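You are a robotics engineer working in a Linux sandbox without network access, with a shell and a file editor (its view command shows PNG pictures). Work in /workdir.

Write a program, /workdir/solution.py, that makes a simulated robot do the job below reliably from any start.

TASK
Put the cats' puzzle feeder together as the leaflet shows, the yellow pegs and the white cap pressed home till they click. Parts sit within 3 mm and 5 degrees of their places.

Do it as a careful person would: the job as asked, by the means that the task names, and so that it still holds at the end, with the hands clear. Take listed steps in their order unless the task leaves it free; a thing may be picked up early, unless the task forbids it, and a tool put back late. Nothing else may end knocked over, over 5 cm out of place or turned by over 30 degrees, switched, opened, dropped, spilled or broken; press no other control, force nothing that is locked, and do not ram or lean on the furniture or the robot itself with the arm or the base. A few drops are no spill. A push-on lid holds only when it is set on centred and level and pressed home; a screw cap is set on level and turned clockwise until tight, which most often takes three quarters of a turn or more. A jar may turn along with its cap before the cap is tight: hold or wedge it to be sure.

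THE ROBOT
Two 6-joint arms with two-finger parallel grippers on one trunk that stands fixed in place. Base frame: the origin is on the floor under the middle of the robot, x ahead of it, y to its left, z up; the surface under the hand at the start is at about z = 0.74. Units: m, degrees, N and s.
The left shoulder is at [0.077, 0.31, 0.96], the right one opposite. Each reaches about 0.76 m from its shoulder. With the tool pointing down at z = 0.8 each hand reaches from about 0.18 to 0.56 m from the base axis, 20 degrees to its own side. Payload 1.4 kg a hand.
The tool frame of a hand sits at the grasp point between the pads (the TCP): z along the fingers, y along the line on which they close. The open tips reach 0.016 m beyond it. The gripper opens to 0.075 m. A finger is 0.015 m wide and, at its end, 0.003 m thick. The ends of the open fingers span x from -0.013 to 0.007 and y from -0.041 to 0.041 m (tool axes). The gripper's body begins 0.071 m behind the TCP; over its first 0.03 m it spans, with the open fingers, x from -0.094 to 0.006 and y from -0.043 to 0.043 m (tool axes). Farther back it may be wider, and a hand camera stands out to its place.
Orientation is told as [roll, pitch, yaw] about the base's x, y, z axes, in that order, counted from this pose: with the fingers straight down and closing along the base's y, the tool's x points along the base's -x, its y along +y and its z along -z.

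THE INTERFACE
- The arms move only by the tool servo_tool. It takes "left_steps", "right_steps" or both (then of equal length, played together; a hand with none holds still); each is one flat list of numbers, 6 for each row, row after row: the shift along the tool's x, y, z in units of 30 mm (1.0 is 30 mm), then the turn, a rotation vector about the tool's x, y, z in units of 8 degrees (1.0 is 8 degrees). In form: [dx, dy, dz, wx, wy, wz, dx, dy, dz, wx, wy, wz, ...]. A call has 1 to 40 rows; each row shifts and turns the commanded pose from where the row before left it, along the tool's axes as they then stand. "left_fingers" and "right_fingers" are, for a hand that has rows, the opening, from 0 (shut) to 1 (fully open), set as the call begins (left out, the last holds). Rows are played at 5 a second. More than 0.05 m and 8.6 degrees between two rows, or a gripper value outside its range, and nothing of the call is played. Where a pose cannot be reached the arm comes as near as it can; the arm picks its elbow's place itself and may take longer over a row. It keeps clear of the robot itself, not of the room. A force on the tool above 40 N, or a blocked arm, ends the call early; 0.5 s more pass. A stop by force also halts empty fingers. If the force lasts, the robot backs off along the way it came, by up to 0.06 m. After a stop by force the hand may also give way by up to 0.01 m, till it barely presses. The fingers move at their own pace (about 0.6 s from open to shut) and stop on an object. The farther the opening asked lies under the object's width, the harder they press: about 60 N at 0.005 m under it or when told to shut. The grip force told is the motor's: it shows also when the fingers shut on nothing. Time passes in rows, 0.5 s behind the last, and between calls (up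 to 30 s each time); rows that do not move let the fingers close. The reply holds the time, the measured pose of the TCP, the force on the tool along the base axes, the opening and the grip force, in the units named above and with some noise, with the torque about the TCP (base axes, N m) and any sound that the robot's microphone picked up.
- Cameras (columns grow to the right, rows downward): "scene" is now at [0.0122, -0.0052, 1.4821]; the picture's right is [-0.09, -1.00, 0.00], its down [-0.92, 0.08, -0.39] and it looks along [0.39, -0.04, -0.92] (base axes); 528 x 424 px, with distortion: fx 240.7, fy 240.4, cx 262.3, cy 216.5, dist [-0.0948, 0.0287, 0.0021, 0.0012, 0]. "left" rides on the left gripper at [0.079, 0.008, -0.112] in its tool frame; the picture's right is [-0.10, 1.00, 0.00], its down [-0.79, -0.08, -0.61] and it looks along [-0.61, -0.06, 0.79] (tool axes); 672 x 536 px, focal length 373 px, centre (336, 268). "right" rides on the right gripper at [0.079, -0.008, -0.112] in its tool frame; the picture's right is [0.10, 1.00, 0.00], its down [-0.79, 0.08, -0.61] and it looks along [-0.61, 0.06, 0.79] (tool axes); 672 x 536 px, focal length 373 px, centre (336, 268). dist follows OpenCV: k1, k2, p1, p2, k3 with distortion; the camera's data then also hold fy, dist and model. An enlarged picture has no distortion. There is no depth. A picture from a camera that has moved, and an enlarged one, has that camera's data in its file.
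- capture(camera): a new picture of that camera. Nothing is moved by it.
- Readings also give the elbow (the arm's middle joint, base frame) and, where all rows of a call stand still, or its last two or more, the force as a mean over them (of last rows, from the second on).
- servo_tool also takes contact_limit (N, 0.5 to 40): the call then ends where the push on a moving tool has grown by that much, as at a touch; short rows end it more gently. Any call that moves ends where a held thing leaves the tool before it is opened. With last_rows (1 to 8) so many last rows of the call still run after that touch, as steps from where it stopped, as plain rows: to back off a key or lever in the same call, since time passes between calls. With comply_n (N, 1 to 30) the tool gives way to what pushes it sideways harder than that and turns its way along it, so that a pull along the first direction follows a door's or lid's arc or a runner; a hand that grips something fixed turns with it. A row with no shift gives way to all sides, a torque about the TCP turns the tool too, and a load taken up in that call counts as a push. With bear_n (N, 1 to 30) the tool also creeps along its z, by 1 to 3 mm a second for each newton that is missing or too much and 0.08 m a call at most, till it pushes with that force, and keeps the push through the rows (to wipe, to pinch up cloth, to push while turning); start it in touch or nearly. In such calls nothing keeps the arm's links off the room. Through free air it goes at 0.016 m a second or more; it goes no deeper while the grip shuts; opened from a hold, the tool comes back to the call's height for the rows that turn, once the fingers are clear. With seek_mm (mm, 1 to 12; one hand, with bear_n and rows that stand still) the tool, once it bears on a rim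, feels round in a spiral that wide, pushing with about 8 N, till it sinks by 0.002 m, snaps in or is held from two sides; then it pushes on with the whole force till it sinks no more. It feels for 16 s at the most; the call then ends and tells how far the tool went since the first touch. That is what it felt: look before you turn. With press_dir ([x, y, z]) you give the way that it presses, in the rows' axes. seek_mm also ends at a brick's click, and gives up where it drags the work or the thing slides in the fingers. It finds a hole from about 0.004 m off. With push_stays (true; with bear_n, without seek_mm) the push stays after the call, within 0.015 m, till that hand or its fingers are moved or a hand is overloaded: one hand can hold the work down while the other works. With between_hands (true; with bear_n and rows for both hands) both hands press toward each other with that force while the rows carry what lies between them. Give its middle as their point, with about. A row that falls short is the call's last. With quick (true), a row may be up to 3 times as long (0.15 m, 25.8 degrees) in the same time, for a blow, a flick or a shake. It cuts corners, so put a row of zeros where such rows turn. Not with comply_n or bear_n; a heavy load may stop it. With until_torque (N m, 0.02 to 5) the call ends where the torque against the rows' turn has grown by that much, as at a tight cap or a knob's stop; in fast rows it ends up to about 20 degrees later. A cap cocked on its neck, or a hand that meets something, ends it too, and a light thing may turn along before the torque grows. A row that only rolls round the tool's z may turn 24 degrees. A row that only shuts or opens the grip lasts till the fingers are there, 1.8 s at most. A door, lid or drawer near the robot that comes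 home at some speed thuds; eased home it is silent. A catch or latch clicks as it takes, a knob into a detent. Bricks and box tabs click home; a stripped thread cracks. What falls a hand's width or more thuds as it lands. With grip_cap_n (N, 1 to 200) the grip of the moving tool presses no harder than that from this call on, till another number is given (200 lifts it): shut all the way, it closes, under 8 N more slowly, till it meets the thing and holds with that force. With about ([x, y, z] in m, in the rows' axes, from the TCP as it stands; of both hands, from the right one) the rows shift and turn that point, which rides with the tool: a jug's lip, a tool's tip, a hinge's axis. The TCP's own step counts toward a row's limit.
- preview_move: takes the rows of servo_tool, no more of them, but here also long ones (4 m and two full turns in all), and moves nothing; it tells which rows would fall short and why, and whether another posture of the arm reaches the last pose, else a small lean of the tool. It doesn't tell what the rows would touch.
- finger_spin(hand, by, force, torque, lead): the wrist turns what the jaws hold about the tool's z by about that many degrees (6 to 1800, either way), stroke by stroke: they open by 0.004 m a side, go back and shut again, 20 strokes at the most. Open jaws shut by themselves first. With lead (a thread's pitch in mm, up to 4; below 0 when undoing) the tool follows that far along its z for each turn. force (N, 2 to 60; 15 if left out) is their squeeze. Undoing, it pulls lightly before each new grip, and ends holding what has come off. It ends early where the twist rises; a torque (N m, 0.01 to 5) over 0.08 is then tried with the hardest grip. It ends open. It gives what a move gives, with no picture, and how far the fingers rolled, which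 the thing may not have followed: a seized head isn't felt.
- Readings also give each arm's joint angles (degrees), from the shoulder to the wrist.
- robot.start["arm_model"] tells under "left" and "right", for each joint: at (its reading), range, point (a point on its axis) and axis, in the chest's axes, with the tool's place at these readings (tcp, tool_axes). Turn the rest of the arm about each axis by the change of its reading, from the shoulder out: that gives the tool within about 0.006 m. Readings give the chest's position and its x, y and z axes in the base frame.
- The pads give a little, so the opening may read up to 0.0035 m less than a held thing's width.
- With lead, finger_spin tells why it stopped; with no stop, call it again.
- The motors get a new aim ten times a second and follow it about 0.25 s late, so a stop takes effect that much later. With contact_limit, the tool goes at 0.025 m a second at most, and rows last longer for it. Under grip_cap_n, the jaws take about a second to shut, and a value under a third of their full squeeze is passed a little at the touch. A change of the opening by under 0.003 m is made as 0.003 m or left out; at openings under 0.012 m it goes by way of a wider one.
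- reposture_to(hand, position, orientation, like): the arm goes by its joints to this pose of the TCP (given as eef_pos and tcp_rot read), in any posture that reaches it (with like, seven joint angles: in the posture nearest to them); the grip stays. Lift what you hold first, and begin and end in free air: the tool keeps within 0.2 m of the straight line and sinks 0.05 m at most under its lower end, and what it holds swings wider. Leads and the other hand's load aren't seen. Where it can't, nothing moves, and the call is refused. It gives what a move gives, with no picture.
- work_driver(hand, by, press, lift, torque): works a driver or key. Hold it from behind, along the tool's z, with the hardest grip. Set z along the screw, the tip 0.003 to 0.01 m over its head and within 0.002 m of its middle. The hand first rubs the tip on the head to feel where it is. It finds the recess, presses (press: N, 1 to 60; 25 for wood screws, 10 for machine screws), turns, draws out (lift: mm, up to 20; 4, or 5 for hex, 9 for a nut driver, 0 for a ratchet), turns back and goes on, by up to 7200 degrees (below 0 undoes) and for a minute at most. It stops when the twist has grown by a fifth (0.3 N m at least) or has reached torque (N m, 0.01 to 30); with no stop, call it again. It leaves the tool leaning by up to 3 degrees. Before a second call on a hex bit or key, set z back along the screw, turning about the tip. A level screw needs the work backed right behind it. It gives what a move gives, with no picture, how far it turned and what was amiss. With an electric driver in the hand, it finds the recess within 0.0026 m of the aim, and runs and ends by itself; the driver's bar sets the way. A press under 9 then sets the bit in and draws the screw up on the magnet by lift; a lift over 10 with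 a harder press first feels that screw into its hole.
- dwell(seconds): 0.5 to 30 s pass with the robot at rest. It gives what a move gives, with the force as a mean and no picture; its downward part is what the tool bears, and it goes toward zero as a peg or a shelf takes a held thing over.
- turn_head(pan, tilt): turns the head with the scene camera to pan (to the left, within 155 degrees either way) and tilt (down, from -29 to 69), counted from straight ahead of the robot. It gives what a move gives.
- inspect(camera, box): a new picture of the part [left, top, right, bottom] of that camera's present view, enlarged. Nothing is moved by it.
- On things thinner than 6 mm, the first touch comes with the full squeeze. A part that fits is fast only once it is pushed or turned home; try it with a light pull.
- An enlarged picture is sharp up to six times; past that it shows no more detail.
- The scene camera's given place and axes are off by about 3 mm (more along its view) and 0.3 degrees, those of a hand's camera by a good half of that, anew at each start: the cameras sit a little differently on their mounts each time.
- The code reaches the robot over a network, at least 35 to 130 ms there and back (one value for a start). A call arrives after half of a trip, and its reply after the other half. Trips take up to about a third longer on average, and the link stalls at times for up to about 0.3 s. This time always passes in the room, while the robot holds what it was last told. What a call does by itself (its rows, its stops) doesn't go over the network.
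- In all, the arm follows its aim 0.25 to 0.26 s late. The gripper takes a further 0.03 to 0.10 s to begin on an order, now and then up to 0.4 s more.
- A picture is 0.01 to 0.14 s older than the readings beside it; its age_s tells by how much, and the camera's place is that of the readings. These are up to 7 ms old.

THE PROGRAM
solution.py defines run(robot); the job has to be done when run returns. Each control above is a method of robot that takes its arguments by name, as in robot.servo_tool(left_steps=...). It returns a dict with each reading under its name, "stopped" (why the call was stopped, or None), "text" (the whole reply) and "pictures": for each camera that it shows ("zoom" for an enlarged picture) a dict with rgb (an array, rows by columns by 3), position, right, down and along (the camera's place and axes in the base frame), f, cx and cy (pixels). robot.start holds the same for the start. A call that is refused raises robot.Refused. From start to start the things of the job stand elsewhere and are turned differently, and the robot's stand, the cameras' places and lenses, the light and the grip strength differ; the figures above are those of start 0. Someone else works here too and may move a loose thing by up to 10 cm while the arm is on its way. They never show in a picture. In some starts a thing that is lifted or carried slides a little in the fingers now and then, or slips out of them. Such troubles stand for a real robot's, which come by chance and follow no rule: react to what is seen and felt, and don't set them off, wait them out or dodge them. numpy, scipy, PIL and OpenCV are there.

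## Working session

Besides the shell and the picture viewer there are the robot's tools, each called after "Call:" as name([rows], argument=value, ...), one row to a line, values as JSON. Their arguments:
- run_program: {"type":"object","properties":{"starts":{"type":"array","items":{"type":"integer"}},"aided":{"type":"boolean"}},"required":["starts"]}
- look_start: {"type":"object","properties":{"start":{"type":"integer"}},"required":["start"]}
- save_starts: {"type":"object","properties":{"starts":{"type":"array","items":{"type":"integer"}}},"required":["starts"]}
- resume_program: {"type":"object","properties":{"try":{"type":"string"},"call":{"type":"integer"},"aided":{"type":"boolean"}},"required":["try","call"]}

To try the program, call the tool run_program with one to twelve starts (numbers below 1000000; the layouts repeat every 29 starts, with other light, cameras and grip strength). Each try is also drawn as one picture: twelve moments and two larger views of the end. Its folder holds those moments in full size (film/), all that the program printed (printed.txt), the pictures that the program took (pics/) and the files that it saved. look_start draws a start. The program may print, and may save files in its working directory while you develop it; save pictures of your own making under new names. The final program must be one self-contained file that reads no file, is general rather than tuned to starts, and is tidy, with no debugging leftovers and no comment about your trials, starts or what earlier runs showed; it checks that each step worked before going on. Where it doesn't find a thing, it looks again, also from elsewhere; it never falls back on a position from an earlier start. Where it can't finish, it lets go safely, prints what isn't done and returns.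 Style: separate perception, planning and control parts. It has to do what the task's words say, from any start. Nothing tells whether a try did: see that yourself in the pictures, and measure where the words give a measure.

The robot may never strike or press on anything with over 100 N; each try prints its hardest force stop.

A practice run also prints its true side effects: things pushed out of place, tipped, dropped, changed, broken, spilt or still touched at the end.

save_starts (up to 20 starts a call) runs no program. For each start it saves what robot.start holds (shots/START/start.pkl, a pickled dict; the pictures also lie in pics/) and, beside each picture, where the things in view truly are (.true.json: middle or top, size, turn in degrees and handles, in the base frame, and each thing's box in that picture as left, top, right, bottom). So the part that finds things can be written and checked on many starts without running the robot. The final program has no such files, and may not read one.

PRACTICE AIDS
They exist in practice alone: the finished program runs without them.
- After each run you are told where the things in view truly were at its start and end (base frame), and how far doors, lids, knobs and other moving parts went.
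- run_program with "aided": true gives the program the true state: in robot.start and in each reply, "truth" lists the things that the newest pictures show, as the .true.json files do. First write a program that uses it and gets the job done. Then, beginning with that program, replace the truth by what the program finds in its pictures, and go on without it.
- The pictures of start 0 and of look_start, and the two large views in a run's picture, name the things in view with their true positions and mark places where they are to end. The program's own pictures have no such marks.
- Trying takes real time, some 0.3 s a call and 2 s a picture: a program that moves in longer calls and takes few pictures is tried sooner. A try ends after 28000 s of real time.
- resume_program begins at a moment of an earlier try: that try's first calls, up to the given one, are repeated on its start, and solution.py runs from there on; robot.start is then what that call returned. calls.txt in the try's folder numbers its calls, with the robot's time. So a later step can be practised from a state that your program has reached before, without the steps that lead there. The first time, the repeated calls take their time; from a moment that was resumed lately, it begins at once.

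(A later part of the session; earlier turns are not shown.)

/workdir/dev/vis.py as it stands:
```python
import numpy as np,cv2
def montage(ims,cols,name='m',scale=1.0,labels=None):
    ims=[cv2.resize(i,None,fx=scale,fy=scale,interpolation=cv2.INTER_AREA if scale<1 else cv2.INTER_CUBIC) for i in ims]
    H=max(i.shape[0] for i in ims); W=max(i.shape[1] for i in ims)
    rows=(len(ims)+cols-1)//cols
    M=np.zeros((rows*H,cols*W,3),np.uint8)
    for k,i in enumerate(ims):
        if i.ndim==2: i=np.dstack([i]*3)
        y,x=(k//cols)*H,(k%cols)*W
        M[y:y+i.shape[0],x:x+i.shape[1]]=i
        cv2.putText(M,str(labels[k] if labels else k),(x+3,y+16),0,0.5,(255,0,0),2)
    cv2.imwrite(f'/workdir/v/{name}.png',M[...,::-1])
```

Call:
run_program(starts=[2180,2209,2156,2158,2159,2160,2161,2162,2164,2166,2171,2186])

```text
start 2180: the program ran to its end; ended at 928 s after 840 calls; force stops 1, the hardest at 40 N; side effects: none; picture: runs/048_start2180/film.png
truly, at the start (base frame, m): puzzle board middle [0.536, 0.019, 0.773], turned -99.0 degrees; treat cup middle [0.32, 0.299, 0.758], turned 16.0 degrees; cup lid middle [0.329, 0.385, 0.754], turned -2.0 degrees; treat cup middle [0.525, 0.517, 0.758], turned 157.0 degrees; cup lid middle [0.531, 0.376, 0.76], turned 165.0 degrees; treat cup middle [0.613, 0.335, 0.764], turned -90.0 degrees; cup lid middle [0.624, 0.508, 0.754], turned -123.0 degrees; paw tunnel middle [0.648, -0.384, 0.767], turned -174.0 degrees; paddle spinner middle [0.515, -0.32, 0.76], turned -45.0 degrees; puzzle peg middle [0.382, -0.211, 0.749], turned -87.0 degrees; puzzle peg middle [0.585, -0.209, 0.753], turned -86.0 degrees; puzzle peg middle [0.526, -0.16, 0.748], turned -75.0 degrees; puzzle peg middle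 [0.394, -0.354, 0.751], turned -128.0 degrees; axle cap middle [0.292, -0.307, 0.749], turned -160.0 degrees; cup board middle [0.53, 0.375, 0.743], turned -90.0 degrees; spinner board middle [0.53, -0.285, 0.75], turned -90.0 degrees
truly, at the end (base frame, m): puzzle board middle [0.362, -0.015, 0.773], turned 179.0 degrees; treat cup middle [0.272, -0.07, 0.77], turned -41.0 degrees; cup lid middle [0.363, -0.071, 0.795], turned -139.0 degrees; treat cup middle [0.362, -0.071, 0.77], turned 80.0 degrees; cup lid middle [0.452, -0.071, 0.795], turned 107.0 degrees; treat cup middle [0.452, -0.071, 0.77], turned -128.0 degrees; cup lid middle [0.272, -0.07, 0.795], turned 46.0 degrees; paw tunnel middle [0.462, 0.031, 0.784], turned 0.0 degrees; paddle spinner middle [0.264, 0.031, 0.78], turned 44.0 degrees; puzzle peg middle [0.39, 0.006, 0.783], turned -167.0 degrees; puzzle peg middle [0.338, 0.059, 0.783], turned -126.0 degrees; puzzle peg middle [0.338, 0.007, 0.783], turned 0.0 degrees; puzzle peg middle [0.391, 0.058, 0.783], turned -29.0 degrees; axle cap middle [0.264, 0.032, 0.805], turned -54.0 degrees
Setback: the right arm was stopped: stopped in row 3 (right hand): the force on the tool passed its limit at 40 N (the readings are from after the stop); the commanded pose is now the measured one
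The feeder is put together.

start 2209: the program ran to its end; ended at 909 s after 890 calls; force stops 0; side effects: none; picture: runs/048_start2209/film.png
truly, at the start (base frame, m): puzzle board middle [0.536, 0.019, 0.773], turned -99.0 degrees; treat cup middle [0.32, 0.299, 0.758], turned 16.0 degrees; cup lid middle [0.329, 0.385, 0.754], turned -2.0 degrees; treat cup middle [0.525, 0.517, 0.758], turned 157.0 degrees; cup lid middle [0.531, 0.376, 0.76], turned 165.0 degrees; treat cup middle [0.613, 0.335, 0.764], turned -90.0 degrees; cup lid middle [0.624, 0.508, 0.754], turned -123.0 degrees; paw tunnel middle [0.648, -0.384, 0.767], turned -174.0 degrees; paddle spinner middle [0.515, -0.32, 0.76], turned -45.0 degrees; puzzle peg middle [0.382, -0.211, 0.749], turned -87.0 degrees; puzzle peg middle [0.585, -0.209, 0.753], turned -86.0 degrees; puzzle peg middle [0.526, -0.16, 0.748], turned -75.0 degrees; puzzle peg middle [0.394, -0.354, 0.751], turned -128.0 degrees; axle cap middle [0.292, -0.307, 0.749], turned -160.0 degrees; spinner board middle [0.53, -0.285, 0.75], turned -90.0 degrees; cup board middle [0.53, 0.375, 0.743], turned -90.0 degrees
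truly, at the end (base frame, m): puzzle board middle [0.354, -0.013, 0.773], turned 179.0 degrees; treat cup middle [0.353, -0.068, 0.77], turned -46.0 degrees; cup lid middle [0.353, -0.069, 0.795], turned -140.0 degrees; treat cup middle [0.444, -0.07, 0.77], turned 121.0 degrees; cup lid middle [0.443, -0.071, 0.795], turned 126.0 degrees; treat cup middle [0.262, -0.066, 0.77], turned -178.0 degrees; cup lid middle [0.261, -0.065, 0.795], turned 63.0 degrees; paw tunnel middle [0.455, 0.033, 0.784], turned -1.0 degrees; paddle spinner middle [0.257, 0.035, 0.78], turned 43.0 degrees; puzzle peg middle [0.384, 0.061, 0.783], turned -129.0 degrees; puzzle peg middle [0.332, 0.062, 0.783], turned -97.0 degrees; puzzle peg middle [0.383, 0.009, 0.783], turned 19.0 degrees; puzzle peg middle [0.331, 0.01, 0.783], turned -36.0 degrees; axle cap middle [0.257, 0.035, 0.805], turned -45.0 degrees
The feeder is put together.

start 2156: the program ran to its end; ended at 1055 s after 906 calls; force stops 0; side effects: none; picture: runs/048_start2156/film.png
truly, at the start (base frame, m): puzzle board middle [0.481, -0.133, 0.773], turned 161.0 degrees; treat cup middle [0.474, 0.162, 0.764], turned -100.0 degrees; cup lid middle [0.35, 0.215, 0.754], turned -43.0 degrees; treat cup middle [0.58, 0.185, 0.764], turned -90.0 degrees; cup lid middle [0.539, 0.358, 0.754], turned -31.0 degrees; treat cup middle [0.663, 0.185, 0.764], turned -90.0 degrees; cup lid middle [0.574, 0.265, 0.76], turned -7.0 degrees; paw tunnel middle [0.705, -0.561, 0.768], turned -153.0 degrees; paddle spinner middle [0.565, -0.47, 0.76], turned -45.0 degrees; puzzle peg middle [0.416, -0.387, 0.747], turned -154.0 degrees; puzzle peg middle [0.691, -0.41, 0.753], turned 94.0 degrees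; puzzle peg middle [0.644, -0.414, 0.765], turned -179.0 degrees; puzzle peg middle [0.722, -0.365, 0.747], turned 6.0 degrees; axle cap middle [0.417, -0.477, 0.749], turned -139.0 degrees; cup board middle [0.58, 0.225, 0.743], turned -90.0 degrees; spinner board middle [0.58, -0.435, 0.75], turned -90.0 degrees
truly, at the end (base frame, m): puzzle board middle [0.348, -0.023, 0.773], turned 94.0 degrees; treat cup middle [0.298, -0.116, 0.77], turned -139.0 degrees; cup lid middle [0.292, -0.026, 0.795], turned -88.0 degrees; treat cup middle [0.292, -0.026, 0.77], turned -137.0 degrees; cup lid middle [0.297, -0.116, 0.795], turned -107.0 degrees; treat cup middle [0.286, 0.063, 0.77], turned 157.0 degrees; cup lid middle [0.285, 0.063, 0.795], turned -60.0 degrees; paw tunnel middle [0.402, -0.12, 0.784], turned -86.0 degrees; paddle spinner middle [0.388, 0.077, 0.78], turned -41.0 degrees; puzzle peg middle [0.423, -0.046, 0.783], turned 9.0 degrees; puzzle peg middle [0.42, 0.006, 0.783], turned -80.0 degrees; puzzle peg middle [0.371, -0.05, 0.783], turned -67.0 degrees; puzzle peg middle [0.368, 0.002, 0.783], turned 92.0 degrees; axle cap middle [0.387, 0.078, 0.805], turned -46.0 degrees
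The feeder is put together.

start 2158: the program ran to its end; ended at 1048 s after 998 calls; force stops 0; side effects: none; picture: runs/048_start2158/film.png
truly, at the start (base frame, m): puzzle board middle [0.437, -0.086, 0.773], turned -172.0 degrees; treat cup middle [0.46, 0.262, 0.764], turned 177.0 degrees; cup lid middle [0.334, 0.253, 0.754], turned -114.0 degrees; treat cup middle [0.576, 0.229, 0.764], turned -80.0 degrees; cup lid middle [0.483, 0.407, 0.754], turned -159.0 degrees; treat cup middle [0.605, 0.415, 0.758], turned 55.0 degrees; cup lid middle [0.56, 0.318, 0.76], turned 105.0 degrees; paw tunnel middle [0.563, -0.406, 0.773], turned -86.0 degrees; paddle spinner middle [0.454, -0.469, 0.76], turned 108.0 degrees; puzzle peg middle [0.436, -0.374, 0.753], turned -150.0 degrees; puzzle peg middle [0.563, -0.258, 0.747], turned 72.0 degrees; puzzle peg middle [0.685, -0.332, 0.747], turned -13.0 degrees; puzzle peg middle [0.54, -0.518, 0.748], turned 58.0 degrees; axle cap middle [0.345, -0.423, 0.749], turned 86.0 degrees; spinner board middle [0.531, -0.385, 0.75], turned -93.0 degrees; cup board middle [0.53, 0.275, 0.743], turned -90.0 degrees
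truly, at the end (base frame, m): puzzle board middle [0.343, -0.047, 0.773], turned 166.0 degrees; treat cup middle [0.33, -0.1, 0.77], turned 129.0 degrees; cup lid middle [0.418, -0.123, 0.795], turned -166.0 degrees; treat cup middle [0.242, -0.078, 0.77], turned 155.0 degrees; cup lid middle [0.329, -0.1, 0.795], turned 132.0 degrees; treat cup middle [0.418, -0.123, 0.77], turned -25.0 degrees; cup lid middle [0.242, -0.077, 0.795], turned 82.0 degrees; paw tunnel middle [0.451, -0.025, 0.784], turned -14.0 degrees; paddle spinner middle [0.258, 0.021, 0.78], turned -148.0 degrees; puzzle peg middle [0.387, 0.018, 0.783], turned 171.0 degrees; puzzle peg middle [0.375, -0.033, 0.783], turned -168.0 degrees; puzzle peg middle [0.337, 0.03, 0.783], turned -169.0 degrees; puzzle peg middle [0.324, -0.02, 0.783], turned -135.0 degrees; axle cap middle [0.258, 0.021, 0.805], turned 178.0 degrees
Setback: the spinner doesn't go in
Setback: the spinner slipped out
The feeder is put together.

start 2159: the program ran to its end; ended at 781 s after 730 calls; force stops 0; side effects: none; picture: runs/048_start2159/film.png
truly, at the start (base frame, m): puzzle board middle [0.434, 0.07, 0.773], turned -19.0 degrees; treat cup middle [0.39, 0.264, 0.758], turned -81.0 degrees; cup lid middle [0.273, 0.347, 0.754], turned 131.0 degrees; treat cup middle [0.541, 0.355, 0.764], turned 27.0 degrees; cup lid middle [0.541, 0.451, 0.76], turned -120.0 degrees; treat cup middle [0.613, 0.335, 0.764], turned -90.0 degrees; cup lid middle [0.613, 0.417, 0.76], turned -90.0 degrees; paw tunnel middle [0.617, -0.395, 0.767], turned 163.0 degrees; paddle spinner middle [0.522, -0.286, 0.76], turned -114.0 degrees; puzzle peg middle [0.442, -0.287, 0.753], turned 38.0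 degrees; puzzle peg middle [0.671, -0.263, 0.747], turned 2.0 degrees; puzzle peg middle [0.586, -0.208, 0.753], turned -89.0 degrees; puzzle peg middle [0.448, -0.357, 0.753], turned -64.0 degrees; axle cap middle [0.435, -0.32, 0.755], turned 0.0 degrees; cup board middle [0.53, 0.375, 0.743], turned -90.0 degrees; spinner board middle [0.53, -0.285, 0.75], turned -90.0 degrees
truly, at the end (base frame, m): puzzle board middle [0.404, 0.043, 0.773], turned -6.0 degrees; treat cup middle [0.498, 0.089, 0.77], turned -101.0 degrees; cup lid middle [0.411, 0.098, 0.795], turned 29.0 degrees; treat cup middle [0.411, 0.097, 0.77], turned -15.0 degrees; cup lid middle [0.498, 0.089, 0.795], turned -171.0 degrees; treat cup middle [0.319, 0.107, 0.77], turned -122.0 degrees; cup lid middle [0.318, 0.107, 0.795], turned -165.0 degrees; paw tunnel middle [0.299, 0.005, 0.784], turned 174.0 degrees; paddle spinner middle [0.497, -0.013, 0.78], turned -51.0 degrees; puzzle peg middle [0.426, 0.018, 0.783], turned -32.0 degrees; puzzle peg middle [0.374, 0.024, 0.783], turned -21.0 degrees; puzzle peg middle [0.369, -0.028, 0.783], turned -2.0 degrees; puzzle peg middle [0.42, -0.033, 0.783], turned -32.0 degrees; axle cap middle [0.497, -0.013, 0.805], turned 81.0 degrees
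The feeder is put together.

start 2160: the program ran to its end; ended at 855 s after 795 calls; force stops 0; side effects: none; picture: runs/048_start2160/film.png
truly, at the start (base frame, m): puzzle board middle [0.499, 0.04, 0.773], turned -24.0 degrees; treat cup middle [0.267, 0.262, 0.758], turned 126.0 degrees; cup lid middle [0.387, 0.492, 0.754], turned 3.0 degrees; treat cup middle [0.603, 0.418, 0.764], turned 96.0 degrees; cup lid middle [0.453, 0.423, 0.76], turned -179.0 degrees; cup lid middle [0.51, 0.515, 0.754], turned -55.0 degrees; paw tunnel middle [0.61, -0.325, 0.777], turned -90.0 degrees; paddle spinner middle [0.509, -0.368, 0.76], turned -125.0 degrees; puzzle peg middle [0.413, -0.253, 0.753], turned -3.0 degrees; puzzle peg middle [0.515, -0.208, 0.753], turned 96.0 degrees; puzzle peg middle [0.422, -0.341, 0.753], turned 67.0 degrees; puzzle peg middle [0.613, -0.276, 0.754], turned -113.0 degrees; axle cap middle [0.368, -0.328, 0.749], turned 68.0 degrees; cup board middle [0.536, 0.361, 0.743], turned -86.0 degrees; spinner board middle [0.53, -0.289, 0.75], turned -90.0 degrees
truly, at the end (base frame, m): puzzle board middle [0.415, 0.029, 0.773], turned -22.0 degrees; treat cup middle [0.436, 0.081, 0.77], turned 163.0 degrees; cup lid middle [0.436, 0.082, 0.795], turned -52.0 degrees; treat cup middle [0.519, 0.047, 0.77], turned 61.0 degrees; cup lid middle [0.519, 0.048, 0.795], turned 126.0 degrees; treat cup middle [0.353, 0.114, 0.77], turned -36.0 degrees; cup lid middle [0.353, 0.114, 0.795], turned -119.0 degrees; paw tunnel middle [0.305, 0.021, 0.784], turned -22.0 degrees; paddle spinner middle [0.488, -0.051, 0.78], turned -67.0 degrees; puzzle peg middle [0.361, -0.029, 0.783], turned -57.0 degrees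; puzzle peg middle [0.429, 0.0, 0.783], turned -67.0 degrees; puzzle peg middle [0.409, -0.048, 0.783], turned -62.0 degrees; puzzle peg middle [0.381, 0.019, 0.783], turned 46.0 degrees; axle cap middle [0.489, -0.05, 0.805], turned 60.0 degrees
Setback: the left arm was stopped: stopped in row 16 (left hand): the held thing left the tool; the commanded pose is now the measured one
The feeder is put together.

start 2161: the program ran to its end; ended at 1321 s after 1130 calls; force stops 0; side effects: none; picture: runs/048_start2161/film.png
truly, at the start (base frame, m): puzzle board middle [0.501, -0.063, 0.773], turned -150.0 degrees; treat cup middle [0.478, 0.17, 0.764], turned 100.0 degrees; cup lid middle [0.326, 0.282, 0.754], turned 180.0 degrees; treat cup middle [0.525, 0.364, 0.758], turned 84.0 degrees; cup lid middle [0.589, 0.223, 0.76], turned -87.0 degrees; treat cup middle [0.628, 0.362, 0.758], turned -110.0 degrees; cup lid middle [0.566, 0.289, 0.76], turned 8.0 degrees; paw tunnel middle [0.678, -0.423, 0.777], turned -49.0 degrees; paddle spinner middle [0.576, -0.483, 0.76], turned 102.0 degrees; puzzle peg middle [0.407, -0.353, 0.747], turned 165.0 degrees; puzzle peg middle [0.482, -0.531, 0.753], turned 13.0 degrees; puzzle peg middle [0.602, -0.39, 0.777], turned 2.0 degrees; puzzle peg middle [0.725, -0.501, 0.748], turned -17.0 degrees; axle cap middle [0.37, -0.471, 0.749], turned 133.0 degrees; spinner board middle [0.573, -0.443, 0.75], turned -88.0 degrees; cup board middle [0.58, 0.225, 0.743], turned -90.0 degrees
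truly, at the end (base frame, m): puzzle board middle [0.374, -0.037, 0.773], turned -175.0 degrees; treat cup middle [0.29, -0.1, 0.77], turned 84.0 degrees; cup lid middle [0.29, -0.1, 0.795], turned 129.0 degrees; treat cup middle [0.379, -0.092, 0.77], turned 38.0 degrees; cup lid middle [0.468, -0.083, 0.795], turned -108.0 degrees; treat cup middle [0.469, -0.084, 0.77], turned 110.0 degrees; cup lid middle [0.38, -0.092, 0.795], turned -4.0 degrees; paw tunnel middle [0.468, 0.02, 0.784], turned 5.0 degrees; paddle spinner middle [0.271, 0.0, 0.78], turned -130.0 degrees; puzzle peg middle [0.395, 0.039, 0.783], turned -50.0 degrees; puzzle peg middle [0.348, -0.017, 0.783], turned -140.0 degrees; puzzle peg middle [0.399, -0.013, 0.783], turned -8.0 degrees; puzzle peg middle [0.343, 0.034, 0.783], turned -46.0 degrees; axle cap middle [0.272, 0.0, 0.805], turned -100.0 degrees
Setback: the right arm was stopped: stopped in row 21 (right hand): the held thing left the tool; the commanded pose is now the measured one
Setback: the right hand doesn't see the cup where it was
Setback: the cup slipped out
Setback: the cup can't be seated as it is held
Setback: the peg slipped out
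Setback: the peg slipped out
The feeder is put together.

start 2162: the program ran to its end; ended at 895 s after 864 calls; force stops 1, the hardest at 40 N; side effects: none; picture: runs/048_start2162/film.png
truly, at the start (base frame, m): puzzle board middle [0.468, 0.069, 0.773], turned 10.0 degrees; treat cup middle [0.354, 0.287, 0.758], turned -146.0 degrees; cup lid middle [0.303, 0.427, 0.754], turned -167.0 degrees; treat cup middle [0.485, 0.398, 0.764], turned 8.0 degrees; cup lid middle [0.46, 0.514, 0.754], turned 105.0 degrees; treat cup middle [0.613, 0.335, 0.764], turned -90.0 degrees; paw tunnel middle [0.657, -0.194, 0.77], turned -4.0 degrees; paddle spinner middle [0.508, -0.349, 0.76], turned -120.0 degrees; puzzle peg middle [0.342, -0.235, 0.747], turned 104.0 degrees; puzzle peg middle [0.604, -0.171, 0.747], turned -120.0 degrees; puzzle peg middle [0.652, -0.366, 0.753], turned 93.0 degrees; puzzle peg middle [0.495, -0.175, 0.748], turned -94.0 degrees; axle cap middle [0.323, -0.312, 0.749], turned 167.0 degrees; cup board middle [0.53, 0.375, 0.743], turned -90.0 degrees; spinner board middle [0.53, -0.285, 0.75], turned -90.0 degrees
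truly, at the end (base frame, m): puzzle board middle [0.411, 0.04, 0.773], turned -3.0 degrees; treat cup middle [0.413, 0.096, 0.77], turned -165.0 degrees; cup lid middle [0.413, 0.097, 0.795], turned 112.0 degrees; treat cup middle [0.503, 0.091, 0.77], turned -27.0 degrees; cup lid middle [0.503, 0.091, 0.795], turned 50.0 degrees; treat cup middle [0.324, 0.1, 0.77], turned -136.0 degrees; cup lid middle [0.323, 0.1, 0.795], turned -18.0 degrees; paw tunnel middle [0.309, -0.003, 0.784], turned -3.0 degrees; paddle spinner middle [0.506, -0.01, 0.78], turned -48.0 degrees; puzzle peg middle [0.431, -0.035, 0.783], turned 12.0 degrees; puzzle peg middle [0.379, -0.032, 0.783], turned 12.0 degrees; puzzle peg middle [0.381, 0.02, 0.783], turned -137.0 degrees; puzzle peg middle [0.434, 0.017, 0.783], turned 107.0 degrees; axle cap middle [0.506, -0.01, 0.805], turned -163.0 degrees
Setback: the spinner slipped out
The feeder is put together.

start 2164: the program ran to its end; ended at 1014 s after 943 calls; force stops 0; side effects: none; picture: runs/048_start2164/film.png
truly, at the start (base frame, m): puzzle board middle [0.444, 0.036, 0.773], turned 85.0 degrees; treat cup middle [0.36, 0.284, 0.758], turned -11.0 degrees; cup lid middle [0.411, 0.378, 0.76], turned 145.0 degrees; treat cup middle [0.508, 0.295, 0.764], turned -110.0 degrees; cup lid middle [0.511, 0.466, 0.754], turned -71.0 degrees; treat cup middle [0.616, 0.295, 0.764], turned -89.0 degrees; paw tunnel middle [0.712, -0.445, 0.768], turned 67.0 degrees; paddle spinner middle [0.521, -0.401, 0.76], turned 31.0 degrees; puzzle peg middle [0.371, -0.317, 0.747], turned 136.0 degrees; puzzle peg middle [0.525, -0.241, 0.747], turned 98.0 degrees; puzzle peg middle [0.578, -0.242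, 0.747], turned 102.0 degrees; puzzle peg middle [0.605, -0.265, 0.753], turned 94.0 degrees; axle cap middle [0.445, -0.378, 0.755], turned 0.0 degrees; cup board middle [0.532, 0.333, 0.743], turned -89.0 degrees; spinner board middle [0.541, -0.343, 0.75], turned -90.0 degrees
truly, at the end (base frame, m): puzzle board middle [0.358, 0.005, 0.773], turned 109.0 degrees; treat cup middle [0.337, -0.098, 0.77], turned -65.0 degrees; cup lid middle [0.306, -0.013, 0.795], turned 74.0 degrees; treat cup middle [0.276, 0.072, 0.77], turned 152.0 degrees; cup lid middle [0.337, -0.098, 0.795], turned -148.0 degrees; treat cup middle [0.307, -0.013, 0.77], turned -173.0 degrees; cup lid middle [0.275, 0.072, 0.795], turned 90.0 degrees; paw tunnel middle [0.436, -0.073, 0.784], turned 110.0 degrees; paddle spinner middle [0.369, 0.113, 0.78], turned 64.0 degrees; puzzle peg middle [0.437, 0.003, 0.783], turned -166.0 degrees; puzzle peg middle [0.388, -0.014, 0.783], turned -126.0 degrees; puzzle peg middle [0.42, 0.052, 0.783], turned -109.0 degrees; puzzle peg middle [0.371, 0.035, 0.783], turned 179.0 degrees; axle cap middle [0.369, 0.113, 0.805], turned 130.0 degrees
Setback: the fingers have landed on something beside the peg
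Setback: the fingers have landed on something beside the peg
Setback: the right fingers shut to 0.0000 m instead of 0.0160 m
The feeder is put together.

start 2166: the program ran to its end; ended at 827 s after 781 calls; force stops 0; side effects: none; picture: runs/048_start2166/film.png
truly, at the start (base frame, m): puzzle board middle [0.446, 0.077, 0.773], turned 84.0 degrees; treat cup middle [0.271, 0.275, 0.758], turned -101.0 degrees; cup lid middle [0.434, 0.464, 0.759], turned -109.0 degrees; treat cup middle [0.53, 0.335, 0.764], turned -90.0 degrees; cup lid middle [0.536, 0.518, 0.754], turned 41.0 degrees; treat cup middle [0.613, 0.335, 0.764], turned -90.0 degrees; cup lid middle [0.629, 0.404, 0.76], turned -177.0 degrees; paw tunnel middle [0.61, -0.32, 0.777], turned -90.0 degrees; paddle spinner middle [0.515, -0.32, 0.76], turned -45.0 degrees; puzzle peg middle [0.368, -0.23, 0.747], turned 130.0 degrees; puzzle peg middle [0.549, -0.18, 0.747], turned 64.0 degrees; puzzle peg middle [0.499, -0.177, 0.747], turned -98.0 degrees; puzzle peg middle [0.644, -0.269, 0.753], turned -109.0 degrees; axle cap middle [0.431, -0.303, 0.755], turned 46.0 degrees; spinner board middle [0.53, -0.285, 0.75], turned -90.0 degrees; cup board middle [0.53, 0.375, 0.743], turned -90.0 degrees
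truly, at the end (base frame, m): puzzle board middle [0.335, 0.016, 0.773], turned 111.0 degrees; treat cup middle [0.284, -0.004, 0.77], turned -96.0 degrees; cup lid middle [0.284, -0.003, 0.795], turned 112.0 degrees; treat cup middle [0.316, -0.088, 0.77], turned -159.0 degrees; cup lid middle [0.315, -0.087, 0.795], turned -40.0 degrees; treat cup middle [0.252, 0.08, 0.77], turned 174.0 degrees; cup lid middle [0.252, 0.079, 0.795], turned 38.0 degrees; paw tunnel middle [0.415, -0.06, 0.784], turned -69.0 degrees; paddle spinner middle [0.342, 0.124, 0.78], turned -24.0 degrees; puzzle peg middle [0.414, 0.017, 0.783], turned -94.0 degrees; puzzle peg middle [0.395, 0.065, 0.783], turned 126.0 degrees; puzzle peg middle [0.366, -0.002, 0.783], turned 59.0 degrees; puzzle peg middle [0.347, 0.047, 0.783], turned -42.0 degrees; axle cap middle [0.342, 0.124, 0.805], turned -176.0 degrees
The feeder is put together.

start 2171: the program ran to its end; ended at 946 s after 889 calls; force stops 0; side effects: none; picture: runs/048_start2171/film.png
truly, at the start (base frame, m): puzzle board middle [0.493, 0.032, 0.773], turned 144.0 degrees; treat cup middle [0.36, 0.282, 0.758], turned 132.0 degrees; cup lid middle [0.372, 0.405, 0.754], turned 148.0 degrees; treat cup middle [0.516, 0.312, 0.764], turned 120.0 degrees; cup lid middle [0.545, 0.473, 0.754], turned 61.0 degrees; treat cup middle [0.663, 0.285, 0.764], turned -90.0 degrees; cup lid middle [0.624, 0.472, 0.754], turned 74.0 degrees; paw tunnel middle [0.66, -0.37, 0.777], turned -90.0 degrees; paddle spinner middle [0.55, -0.415, 0.76], turned -93.0 degrees; puzzle peg middle [0.397, -0.263, 0.747], turned 140.0 degrees; puzzle peg middle [0.724, -0.39, 0.748], turned -19.0 degrees;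 puzzle peg middle [0.678, -0.322, 0.754], turned -113.0 degrees; puzzle peg middle [0.483, -0.416, 0.753], turned 139.0 degrees; axle cap middle [0.485, -0.37, 0.755], turned 0.0 degrees; cup board middle [0.58, 0.325, 0.743], turned -90.0 degrees; spinner board middle [0.58, -0.335, 0.75], turned -90.0 degrees
truly, at the end (base frame, m): puzzle board middle [0.378, -0.003, 0.773], turned 105.0 degrees; treat cup middle [0.349, -0.103, 0.77], turned 67.0 degrees; cup lid middle [0.325, -0.016, 0.795], turned 76.0 degrees; treat cup middle [0.325, -0.016, 0.77], turned 74.0 degrees; cup lid middle [0.349, -0.104, 0.795], turned -26.0 degrees; treat cup middle [0.301, 0.07, 0.77], turned 178.0 degrees; cup lid middle [0.301, 0.071, 0.795], turned -18.0 degrees; paw tunnel middle [0.45, -0.086, 0.784], turned -75.0 degrees; paddle spinner middle [0.396, 0.104, 0.78], turned -30.0 degrees; puzzle peg middle [0.457, -0.01, 0.783], turned 0.0 degrees; puzzle peg middle [0.443, 0.04, 0.783], turned 13.0 degrees; puzzle peg middle [0.393, 0.026, 0.783], turned -174.0 degrees; puzzle peg middle [0.407, -0.024, 0.783], turned -171.0 degrees; axle cap middle [0.396, 0.104, 0.805], turned 124.0 degrees
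Setback: the cup can't be seated as it is held
The feeder is put together.

start 2186: the program ran to its end; ended at 1041 s after 940 calls; force stops 0; side effects: none; picture: runs/048_start2186/film.png
truly, at the start (base frame, m): puzzle board middle [0.599, -0.142, 0.773], turned -70.0 degrees; treat cup middle [0.468, 0.132, 0.762], turned -161.0 degrees; cup lid middle [0.466, 0.255, 0.76], turned -124.0 degrees; treat cup middle [0.58, 0.185, 0.764], turned -90.0 degrees; cup lid middle [0.58, 0.267, 0.76], turned -90.0 degrees; treat cup middle [0.663, 0.185, 0.764], turned -90.0 degrees; cup lid middle [0.676, 0.318, 0.758], turned -47.0 degrees; paw tunnel middle [0.697, -0.53, 0.767], turned -146.0 degrees; paddle spinner middle [0.565, -0.47, 0.76], turned -45.0 degrees; puzzle peg middle [0.41, -0.389, 0.747], turned 166.0 degrees; puzzle peg middle [0.466, -0.531, 0.752], turned -158.0 degrees; puzzle peg middle [0.577, -0.357, 0.753], turned -96.0 degrees; puzzle peg middle [0.528, -0.322, 0.748], turned 110.0 degrees; axle cap middle [0.485, -0.47, 0.755], turned 0.0 degrees; spinner board middle [0.58, -0.435, 0.75], turned -90.0 degrees
truly, at the end (base frame, m): puzzle board middle [0.336, -0.051, 0.773], turned -94.0 degrees; treat cup middle [0.391, -0.056, 0.77], turned -165.0 degrees; cup lid middle [0.384, -0.145, 0.795], turned 177.0 degrees; treat cup middle [0.385, -0.146, 0.77], turned -156.0 degrees; cup lid middle [0.39, -0.055, 0.795], turned -140.0 degrees; treat cup middle [0.398, 0.034, 0.77], turned -122.0 degrees; cup lid middle [0.398, 0.034, 0.795], turned -145.0 degrees; paw tunnel middle [0.296, 0.053, 0.784], turned -94.0 degrees; paddle spinner middle [0.284, -0.145, 0.78], turned 42.0 degrees; puzzle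 peg middle [0.317, -0.021, 0.783], turned -69.0 degrees; puzzle peg middle [0.261, -0.069, 0.783], turned -58.0 degrees; puzzle peg middle [0.264, -0.017, 0.783], turned -18.0 degrees; puzzle peg middle [0.313, -0.073, 0.783], turned 103.0 degrees; axle cap middle [0.283, -0.145, 0.805], turned 70.0 degrees
Setback: the cup can't be seated as it is held
The feeder is put together.
```

```bash
cd /workdir; cp -r src src_bak_048; sed -n '/PICK spinner/,$p' runs/048_start2158/log.txt | grep -E "PICK|ONWARD|landed|SETBACK|press|finish|SURVEY|grip|!|held" | cut -c1-150 | awk 'NR<34 || /PICK|ONWARD|landed|SETBACK|finish|SURVEY|!/' | head -70
```

```text
720 PICK spinner [455.0 -467.5 759.2] t 10.75 merit -0.09 right r0.43 tilt11 spin-2 lean9 m29 el79 (0, 0, 9, 0, 9, 0, 8, 10, 45) w22+14 scoop0
729   grip 20.40
732   held spinner [-0.5 0.0 0.5 | 0.4 -1.2 0.6] score 0.97
732 ONWARD Seating -0.17 right r0.38 tilt9 spin-69 lean-8 m40 el101 [261.6 25.5 796.1]
735   held spinner [-0.3 -0.0 0.3 | -0.0 -0.0 0.1] score 0.96
738   held spinner [0.3 0.0 -0.3 | -0.0 0.1 -0.0] score 0.96
742   press 4 5 False z 96.31
743   held spinner [0.1 -0.0 -0.3 | -0.1 -0.1 -0.0] score 0.94
744 landed spinner foot-entry [-0.4 0.4 1.2] miss [0.5 0.3 0.0] tilt 0.37
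745   press 8 17 False z 95.67
747   held spinner [0.0 -0.0 -0.0 | -0.1 -0.1 -0.0] score 0.94
751   held spinner [-0.5 -0.0 0.7 | 0.3 0.1 0.2] score 0.95
754   held spinner [0.1 -0.1 -0.1 | 0.2 0.1 0.2] score 0.94
758   press 4 5 False z 96.06
759   held spinner [0.3 0.2 -0.5 | -0.4 -0.1 -0.4] score 0.94
760 landed spinner foot-entry [-0.4 -0.3 1.2] miss [0.6 -0.4 0.0] tilt 0.59
761   press 8 17 False z 95.25
763   held spinner [0.1 0.0 -0.2 | -0.0 -0.0 -0.1] score 0.95
768   held spinner [-0.5 -0.0 0.8 | 0.2 0.1 0.1] score 0.95
771   held spinner [0.2 -0.1 -0.2 | 0.0 0.1 0.1] score 0.94
775   press 4 5 False z 94.88
776   held spinner [0.2 0.1 -0.3 | -0.2 -0.2 -0.2] score 0.94
777 landed spinner foot-entry [-0.0 -0.1 0.9] miss [0.7 -0.2 0.0] tilt 0.66
778   press 8 17 False z 94.24
780   held spinner [0.1 0.1 -0.1 | 0.2 -0.0 -0.1] score 0.96
785   held spinner [-0.5 -0.1 0.8 | 0.2 0.1 0.2] score 0.95
788   held spinner [0.1 -0.0 -0.2 | 0.0 0.2 0.0] score 0.95
792   press 4 5 False z 93.83
793   held spinner [0.2 0.0 -0.4 | -0.3 -0.3 -0.2] score 0.94
794 landed spinner foot-entry [-0.6 -0.0 0.7] miss [-0.0 -0.1 0.0] tilt 0.78
795   press 8 17 False z 92.95
798   held spinner [0.1 0.0 -0.2 | -0.0 0.1 -0.1] score 0.92
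802   held spinner [-0.5 -0.0 0.7 | 0.2 -0.1 0.1] score 0.96
811 landed spinner foot-entry [-0.8 0.3 0.7] miss [-0.3 0.2 0.0] tilt 0.82
827 landed spinner foot-entry [-1.3 0.7 0.4] miss [-1.0 0.7 0.0] tilt 0.53
843 landed spinner foot-entry [-0.4 0.1 0.8] miss [0.2 0.1 0.0] tilt 0.57
859 landed spinner foot-entry [0.2 0.2 0.9] miss [0.9 0.1 0.0] tilt 0.68
865 SETBACK the spinner doesn't go in
895 SURVEY real 1510 cpu 149 sim 935 [346.7 -45.4] 165.80 seated 11 loose 2 trays 4
895 PICK spinner [323.8 171.7 757.1] t 151.77 merit -1.34 left r0.27 tilt33 spin-46 lean6 m14 el161 (28, 0, -5, 0, 9, 0, 10, -150, 0) w4+14 scoop0
898 PICK spinner [324.8 172.3 754.6] t 0.17 merit -0.00 left r0.29 tilt10 spin-1 lean0 m47 el128 (0, 0, 9, 0, 9, 0, 8, 10, 45) w22+14 scoop0
906     ! ['stopped in row 4 (left hand): the held thing left the tool; the commanded pose is now the measured one'] stopped in row 4 (left hand): the
906 SETBACK the spinner slipped out
917 SURVEY real 1543 cpu 157 sim 963 [346.7 -45.5] 165.80 seated 11 loose 2 trays 4
917 PICK spinner [319.8 170.2 757.1] t 152.95 merit -1.47 left r0.26 tilt33 spin-44 lean6 m13 el162 (28, 0, -5, 0, 9, 0, 10, -150, 0) w4+14 scoop0
920 PICK spinner [320.8 170.8 754.6] t 0.17 merit -0.01 left r0.29 tilt10 spin1 lean0 m46 el129 (0, 0, 9, 0, 9, 0, 8, 10, 45) w22+14 scoop0
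929 ONWARD Seating -0.06 left r0.34 tilt9 spin37 lean6 m46 el114 [261.5 25.8 794.8]
940 landed spinner foot-entry [-0.4 -2.0 -13.1] miss [-10.0 1.1 0.0] tilt 0.26
948 finish spinner [-0.7 -1.7 0.7] 0.90
958 SURVEY real 1612 cpu 166 sim 1009 [346.7 -45.4] 165.79 seated 12 loose 1 trays 4
958 PICK cap [346.5 -420.0 749.4] t 3.11 merit -0.04 right r0.31 tilt7 spin-4 lean-1 m41 el103 (0, 0, 4, 0, 9, 0, 11, -10, 0) w18+14 scoop0
969 ONWARD Seating -0.64 right r0.39 tilt11 spin6 lean-1 m17 el66 [264.0 26.7 818.9]
984 landed cap foot-entry [0.9 -0.1 2.0] miss [1.1 0.6 0.0] tilt 0.38
986     ! ['heard: snap'] None
998 SURVEY real 1680 cpu 175 sim 1047 [346.7 -45.4] 165.79 seated 13 loose 0 trays 4
```

```bash
cd /workdir && for s in 2171 2186 2161; do echo == $s; grep -B19 -A8 "cup can't be seated" runs/048_start$s/log.txt | grep -v " go \|moving" | cut -c1-150; done
```

```text
== 2171
201   reached l [0.1 -0.2 -2.3 | 0.0 -0.0 -0.2] along 2.31
202   grip 44.80
204   held cup [-0.5 -0.1 0.3 | 0.3 0.0 -0.3] score 0.94
204 ONWARD Seating -0.56 left r0.33 tilt10 spin-10 lean-1 m48 el117 [296.8 69.7 782.6]
207   held cup [0.1 -0.0 -0.0 | 0.1 0.1 -0.0] score 0.91
208   board [-0.6 0.4 0.9 | -0.1 0.1 -0.0] share 0.87
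210   held cup [0.1 -0.0 -0.2 | 0.0 0.1 0.0] score 0.93
211   board [-0.4 -0.3 0.2 | -0.1 -0.0 0.0] share 0.82
214   press 4 5 False z 51.92
215   held cup [0.6 0.0 -0.6 | 0.2 0.5 0.4] score 0.94
216   board [-0.5 -0.3 -0.4 | 0.0 0.0 0.0] share 0.67
216 landed cup foot-entry [0.6 1.0 -3.9] miss [-0.9 3.6 0.0] tilt 0.59
217   press 8 8 False z 51.87
218   eased z 53.90
219   held cup [0.1 0.0 -0.1 | 0.0 0.1 0.3] score 0.92
220   board [0.2 0.1 0.5 | -0.0 -0.0 0.0] share 0.66
221 SETBACK the cup can't be seated as it is held
233   held cup [-0.3 0.0 0.3 | -0.0 -0.3 -0.1] score 0.93
236   press 2 3 False z 29.38
237   eased z 29.60
250 SURVEY real 441 cpu 59 sim 288 [375.4 -4.3] 105.53 seated 2 loose 10 trays 4
250 PICK cup [319.8 250.6 757.9] t 0.47 merit -0.00 left r0.26 tilt10 spin-3 lean-0 m39 el136 (0, 0, 8, 0, 9, 0, 8, 10, 0) w46+14 scoop0
252   part cup [-0.6 1.1 -1.4] turn 0.15 score 0.94
== 2186
136   reached l [0.1 0.2 -1.8 | -0.1 -0.5 -0.1] along 1.83
137   grip 45.00
140   held cup [-2.6 -0.1 0.3 | -0.4 0.1 0.1] score 0.92
140 ONWARD Seating -0.89 left r0.55 tilt30 spin-45 lean-23 m18 el58 [386.7 -143.8 781.8]
144   held cup [-0.5 -0.1 0.5 | 0.1 -0.1 -0.0] score 0.90
145   board [-1.3 2.8 1.4 | 0.1 0.3 -0.2] share 0.82
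148   held cup [0.2 0.0 -0.3 | -0.1 0.1 -0.1] score 0.91
150   board [-0.5 -0.5 0.5 | 0.1 0.2 -0.1] share 0.88
153   press 4 5 False z 51.03
155   held cup [1.3 0.1 -1.5 | -0.0 0.7 0.0] score 0.94
156   board [-0.7 -0.3 -0.6 | 0.0 -0.0 0.0] share 0.85
156 landed cup foot-entry [1.1 0.8 -3.9] miss [2.4 6.7 0.0] tilt 0.58
157   press 8 8 False z 50.96
158   eased z 52.42
160   held cup [0.2 0.0 -0.2 | -0.1 0.1 -0.1] score 0.92
161   board [0.0 -0.3 0.4 | -0.0 -0.0 -0.0] share 0.86
162 SETBACK the cup can't be seated as it is held
173   held cup [-0.3 -0.1 0.3 | 0.2 -0.1 0.2] score 0.96
176   press 2 3 False z 28.39
177   eased z 27.67
190 SURVEY real 401 cpu 58 sim 260 [337.5 -55.8] -94.36 seated 0 loose 13 trays 4
190 PICK cup [581.8 179.3 764.2] t 0.75 merit -0.08 left r0.53 tilt31 spin-14 lean-8 m29 el80 (0, 0, 8, 0, 9, 0, 8, 30, 0) w46+14 scoop0
192   part cup [2.4 -0.2 -2.5] turn 0.52 score 1.00
== 2161
424   held cup [0.3 0.1 -0.1 | -0.2 0.7 -0.1] score 0.94
425   board [0.8 -0.3 -0.1 | -0.1 -0.0 -0.1] share 0.84
425 landed cup foot-entry [1.0 -0.2 -3.9] miss [0.8 0.4 0.0] tilt 0.71
426   press 8 8 False z 48.82
427   eased z 50.68
429   held cup [0.2 0.0 -0.2 | -0.1 0.2 -0.4] score 0.92
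430   board [-0.2 -0.1 0.2 | -0.0 0.1 0.0] share 0.84
434   held cup [0.9 -0.1 -0.3 | 0.4 2.0 0.6] score 0.88
435   board [0.1 -0.4 0.2 | 0.0 0.1 -0.1] share 0.85
438   held cup [-5.6 -0.4 -1.6 | 0.8 -21.9 1.3] score 0.95
439   board [-0.1 1.0 0.1 | 0.0 -0.1 0.1] share 0.87
442   held cup [-0.3 -0.3 0.3 | 0.6 -0.1 1.4] score 0.95
443   board [0.1 -1.3 -0.5 | -0.1 0.3 -0.1] share 0.85
446   press 4 5 False z 53.21
448   held cup [0.1 -0.4 -1.3 | 0.6 -2.7 1.3] score 0.96
449   board [-0.2 0.9 -0.1 | -0.0 -0.1 0.1] share 0.87
449 landed cup foot-entry [1.2 -2.2 -2.5] miss [1.4 -2.5 0.0] tilt 3.40
450 SETBACK the cup can't be seated as it is held
462   held cup [0.1 -0.2 -1.3 | 0.2 -2.7 0.9] score 0.90
465   press 2 3 False z 34.91
466   eased z 35.39
479 SURVEY real 884 cpu 132 sim 593 [388.7 -11.7] 175.25 seated 2 loose 11 trays 4
479 PICK cup [371.7 -206.7 757.7] t 0.43 merit -0.11 left r0.59 tilt30 spin13 lean8 m13 el48 (0, 0, 8, 0, 9, 0, 8, 30, 0) w46+14 scoop0
483   part cup [-0.1 -3.4 2.3] turn 1.04 score 0.94
```

```bash
cd /workdir && sed -n '/^732 ONWARD/,/^764 /p' runs/048_start2158/log.txt | grep -E "board| go " | cut -c1-120; sed -n '/^929 ONWARD/,/^948 /p' runs/048_start2158/log.txt | cut -c1-120; cd dev; python3 lk.py 048_start2158 738 739 743 744 859 940
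```

```text
736   board [-3.1 4.8 1.6 | -0.3 -0.4 -0.1] share 0.70
739   board [-0.8 0.3 -0.1 | -0.0 0.1 0.0] share 0.72
740     go r [0.5 -0.0 -0.5 | 0.1 0.1 -0.1] w 20.40
741     go r [0.4 0.5 2.5 | 0.0 -0.0 0.0] w 20.40
744   board [0.3 -0.0 -0.4 | 0.0 -0.0 -0.1] share 0.75
748   board [0.3 0.1 0.3 | 0.1 -0.0 -0.0] share 0.74
752   board [1.1 -1.3 0.1 | -0.0 -0.1 -0.1] share 0.71
755   board [-0.6 0.3 -0.5 | 0.0 0.1 0.0] share 0.72
756     go r [-0.1 -0.5 -0.0 | 0.0 0.0 -0.0] w 20.40
757     go r [-0.4 0.2 2.5 | 0.0 -0.0 0.1] w 20.40
760   board [-0.1 0.4 -0.2 | 0.0 0.0 0.0] share 0.75
765   board [-0.2 -0.2 0.3 | 0.0 0.0 0.0] share 0.75
769   board [0.7 -0.2 0.4 | 0.0 0.0 0.0] share 0.70
772   board [-1.1 1.2 -0.1 | 0.0 0.1 0.1] share 0.71
773     go r [1.4 -0.4 -1.0 | 0.0 0.1 -0.1] w 20.40
774     go r [-0.5 0.2 2.3 | -0.0 -0.0 0.2] w 20.40
777   board [-0.7 0.5 -0.5 | 0.0 0.1 0.1] share 0.75
782   board [0.2 -0.0 0.5 | 0.0 0.1 0.0] share 0.74
786   board [1.2 -1.3 0.2 | 0.1 0.0 -0.2] share 0.70
789   board [-0.6 0.5 -0.1 | 0.0 0.1 0.0] share 0.71
790     go r [0.5 0.6 0.6 | 0.0 0.0 0.0] w 20.40
791     go r [0.9 -0.6 2.0 | 0.1 -0.0 -0.1] w 20.40
794   board [-0.6 0.4 -0.5 | -0.0 0.0 -0.0] share 0.75
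799   board [0.4 0.3 0.4 | -0.0 0.0 0.0] share 0.74
803   board [0.5 -0.2 0.5 | 0.1 -0.1 0.1] share 0.70
806   board [-0.7 0.3 -0.5 | 0.0 0.0 0.0] share 0.70
807     go r [0.2 0.6 -0.3 | 0.0 0.0 0.0] w 20.40
808     go r [0.3 -0.4 2.7 | 0.1 -0.0 -0.1] w 20.40
811   board [0.0 0.3 0.0 | 0.0 -0.0 -0.1] share 0.75
815   board [-0.4 0.4 0.4 | -0.1 0.0 0.0] share 0.76
819   board [0.1 0.0 0.3 | 0.1 -0.0 0.1] share 0.69
822   board [-0.2 -0.0 0.0 | 0.0 0.0 -0.0] share 0.72
823     go r [0.4 0.1 -0.3 | 0.0 -0.0 -0.1] w 20.40
824     go r [0.1 0.6 2.1 | 0.1 -0.0 0.0] w 20.40
827   board [0.0 0.3 -0.5 | 0.0 0.0 -0.0] share 0.73
831   board [0.3 0.2 0.3 | -0.0 0.0 0.0] share 0.73
835   board [0.5 -0.3 0.3 | 0.0 -0.0 -0.0] share 0.69
838   board [-0.0 -0.5 -0.2 | 0.0 0.1 -0.1] share 0.70
839     go r [-0.1 0.6 0.1 | -0.0 -0.0 0.0] w 20.40
840     go r [0.2 0.3 2.3 | 0.0 0.1 -0.0] w 20.40
843   board [-0.5 0.4 -0.1 | -0.0 0.0 -0.0] share 0.76
847   board [-0.1 0.6 0.3 | -0.1 0.0 0.1] share 0.74
851   board [0.2 0.2 0.7 | 0.1 -0.1 0.2] share 0.68
854   board [0.6 -0.8 -0.2 | -0.0 0.1 -0.2] share 0.73
855     go r [0.0 0.4 1.2 | -0.2 0.1 0.0] w 20.40
856     go r [0.7 0.5 2.7 | 0.1 -0.0 0.0] w 20.40
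859   board [-0.4 0.3 -0.2 | -0.0 0.0 -0.1] share 0.76
864   board [-0.4 0.4 0.3 | -0.0 0.0 0.0] share 0.76
865 SETBACK the spinner doesn't go in
883   let go z 35.63
885   let go z 80.07
903     go l [0.3 0.0 0.3 | -0.0 0.0 0.1] w 36.40
904     go l [0.9 0.6 0.0 | -0.0 -0.0 0.1] w 36.40
907   let go z 70.23
925     go l [1.2 0.2 -0.3 | -0.0 0.1 0.1] w 36.00
926     go l [-0.4 0.1 0.4 | -0.0 -0.0 -0.1] w 36.00
932   board [-0.5 -0.4 0.2 | -0.1 -0.0 -0.1] share 0.75
935   board [-0.3 -0.2 0.1 | -0.2 -0.0 -0.0] share 0.74
936     go l [0.0 0.4 -0.3 | -0.0 0.0 0.0] w 20.40
937     go l [0.9 -1.6 0.9 | -0.1 -0.2 -0.0] w 20.40
940   board [0.8 0.1 -0.1 | -0.2 -0.2 -0.0] share 0.75
944   board [-0.4 -0.4 0.0 | -0.1 0.0 -0.1] share 0.74
945   let go z 59.25
947   board [-0.1 -0.2 0.5 | 0.0 -0.1 0.1] share 0.71
964     go r [1.1 -0.6 -0.4 | -0.0 -0.0 -0.0] w 32.40
965     go r [0.2 -0.0 0.3 | -0.0 -0.0 -0.0] w 32.40
979     go r [-0.4 -1.1 -0.4 | -0.0 0.0 -0.1] w 16.60
980     go r [-1.0 0.2 4.1 | 0.0 -0.0 0.1] w 16.60
988   let go z 76.50
929 ONWARD Seating -0.06 left r0.34 tilt9 spin37 lean6 m46 el114 [261.5 25.8 794.8]
931   held spinner [0.5 -0.0 3.8 | 0.6 0.1 0.6] score 0.92
932   board [-0.5 -0.4 0.2 | -0.1 -0.0 -0.1] share 0.75
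934   held spinner [-0.0 -0.0 0.1 | 0.2 0.0 0.0] score 0.94
935   board [-0.3 -0.2 0.1 | -0.2 -0.0 -0.0] share 0.74
936     go l [0.0 0.4 -0.3 | -0.0 0.0 0.0] w 20.40
937     go l [0.9 -1.6 0.9 | -0.1 -0.2 -0.0] w 20.40
938   press 4 5 False z 84.51
939   held spinner [0.1 0.0 -0.2 | 0.1 0.0 0.1] score 0.93
940   board [0.8 0.1 -0.1 | -0.2 -0.2 -0.0] share 0.75
940 landed spinner foot-entry [-0.4 -2.0 -13.1] miss [-10.0 1.1 0.0] tilt 0.26
941   press 8 17 False z 58.86
942   eased z 60.25
943   held spinner [-0.1 -0.1 0.1 | -0.4 0.0 0.1] score 0.86
944   board [-0.4 -0.4 0.0 | -0.1 0.0 -0.1] share 0.74
945   let go z 59.25
947   board [-0.1 -0.2 0.5 | 0.0 -0.1 0.1] share 0.71
948   check spinner [-0.7 -1.7 0.7] turn 0.72 score 0.90
```

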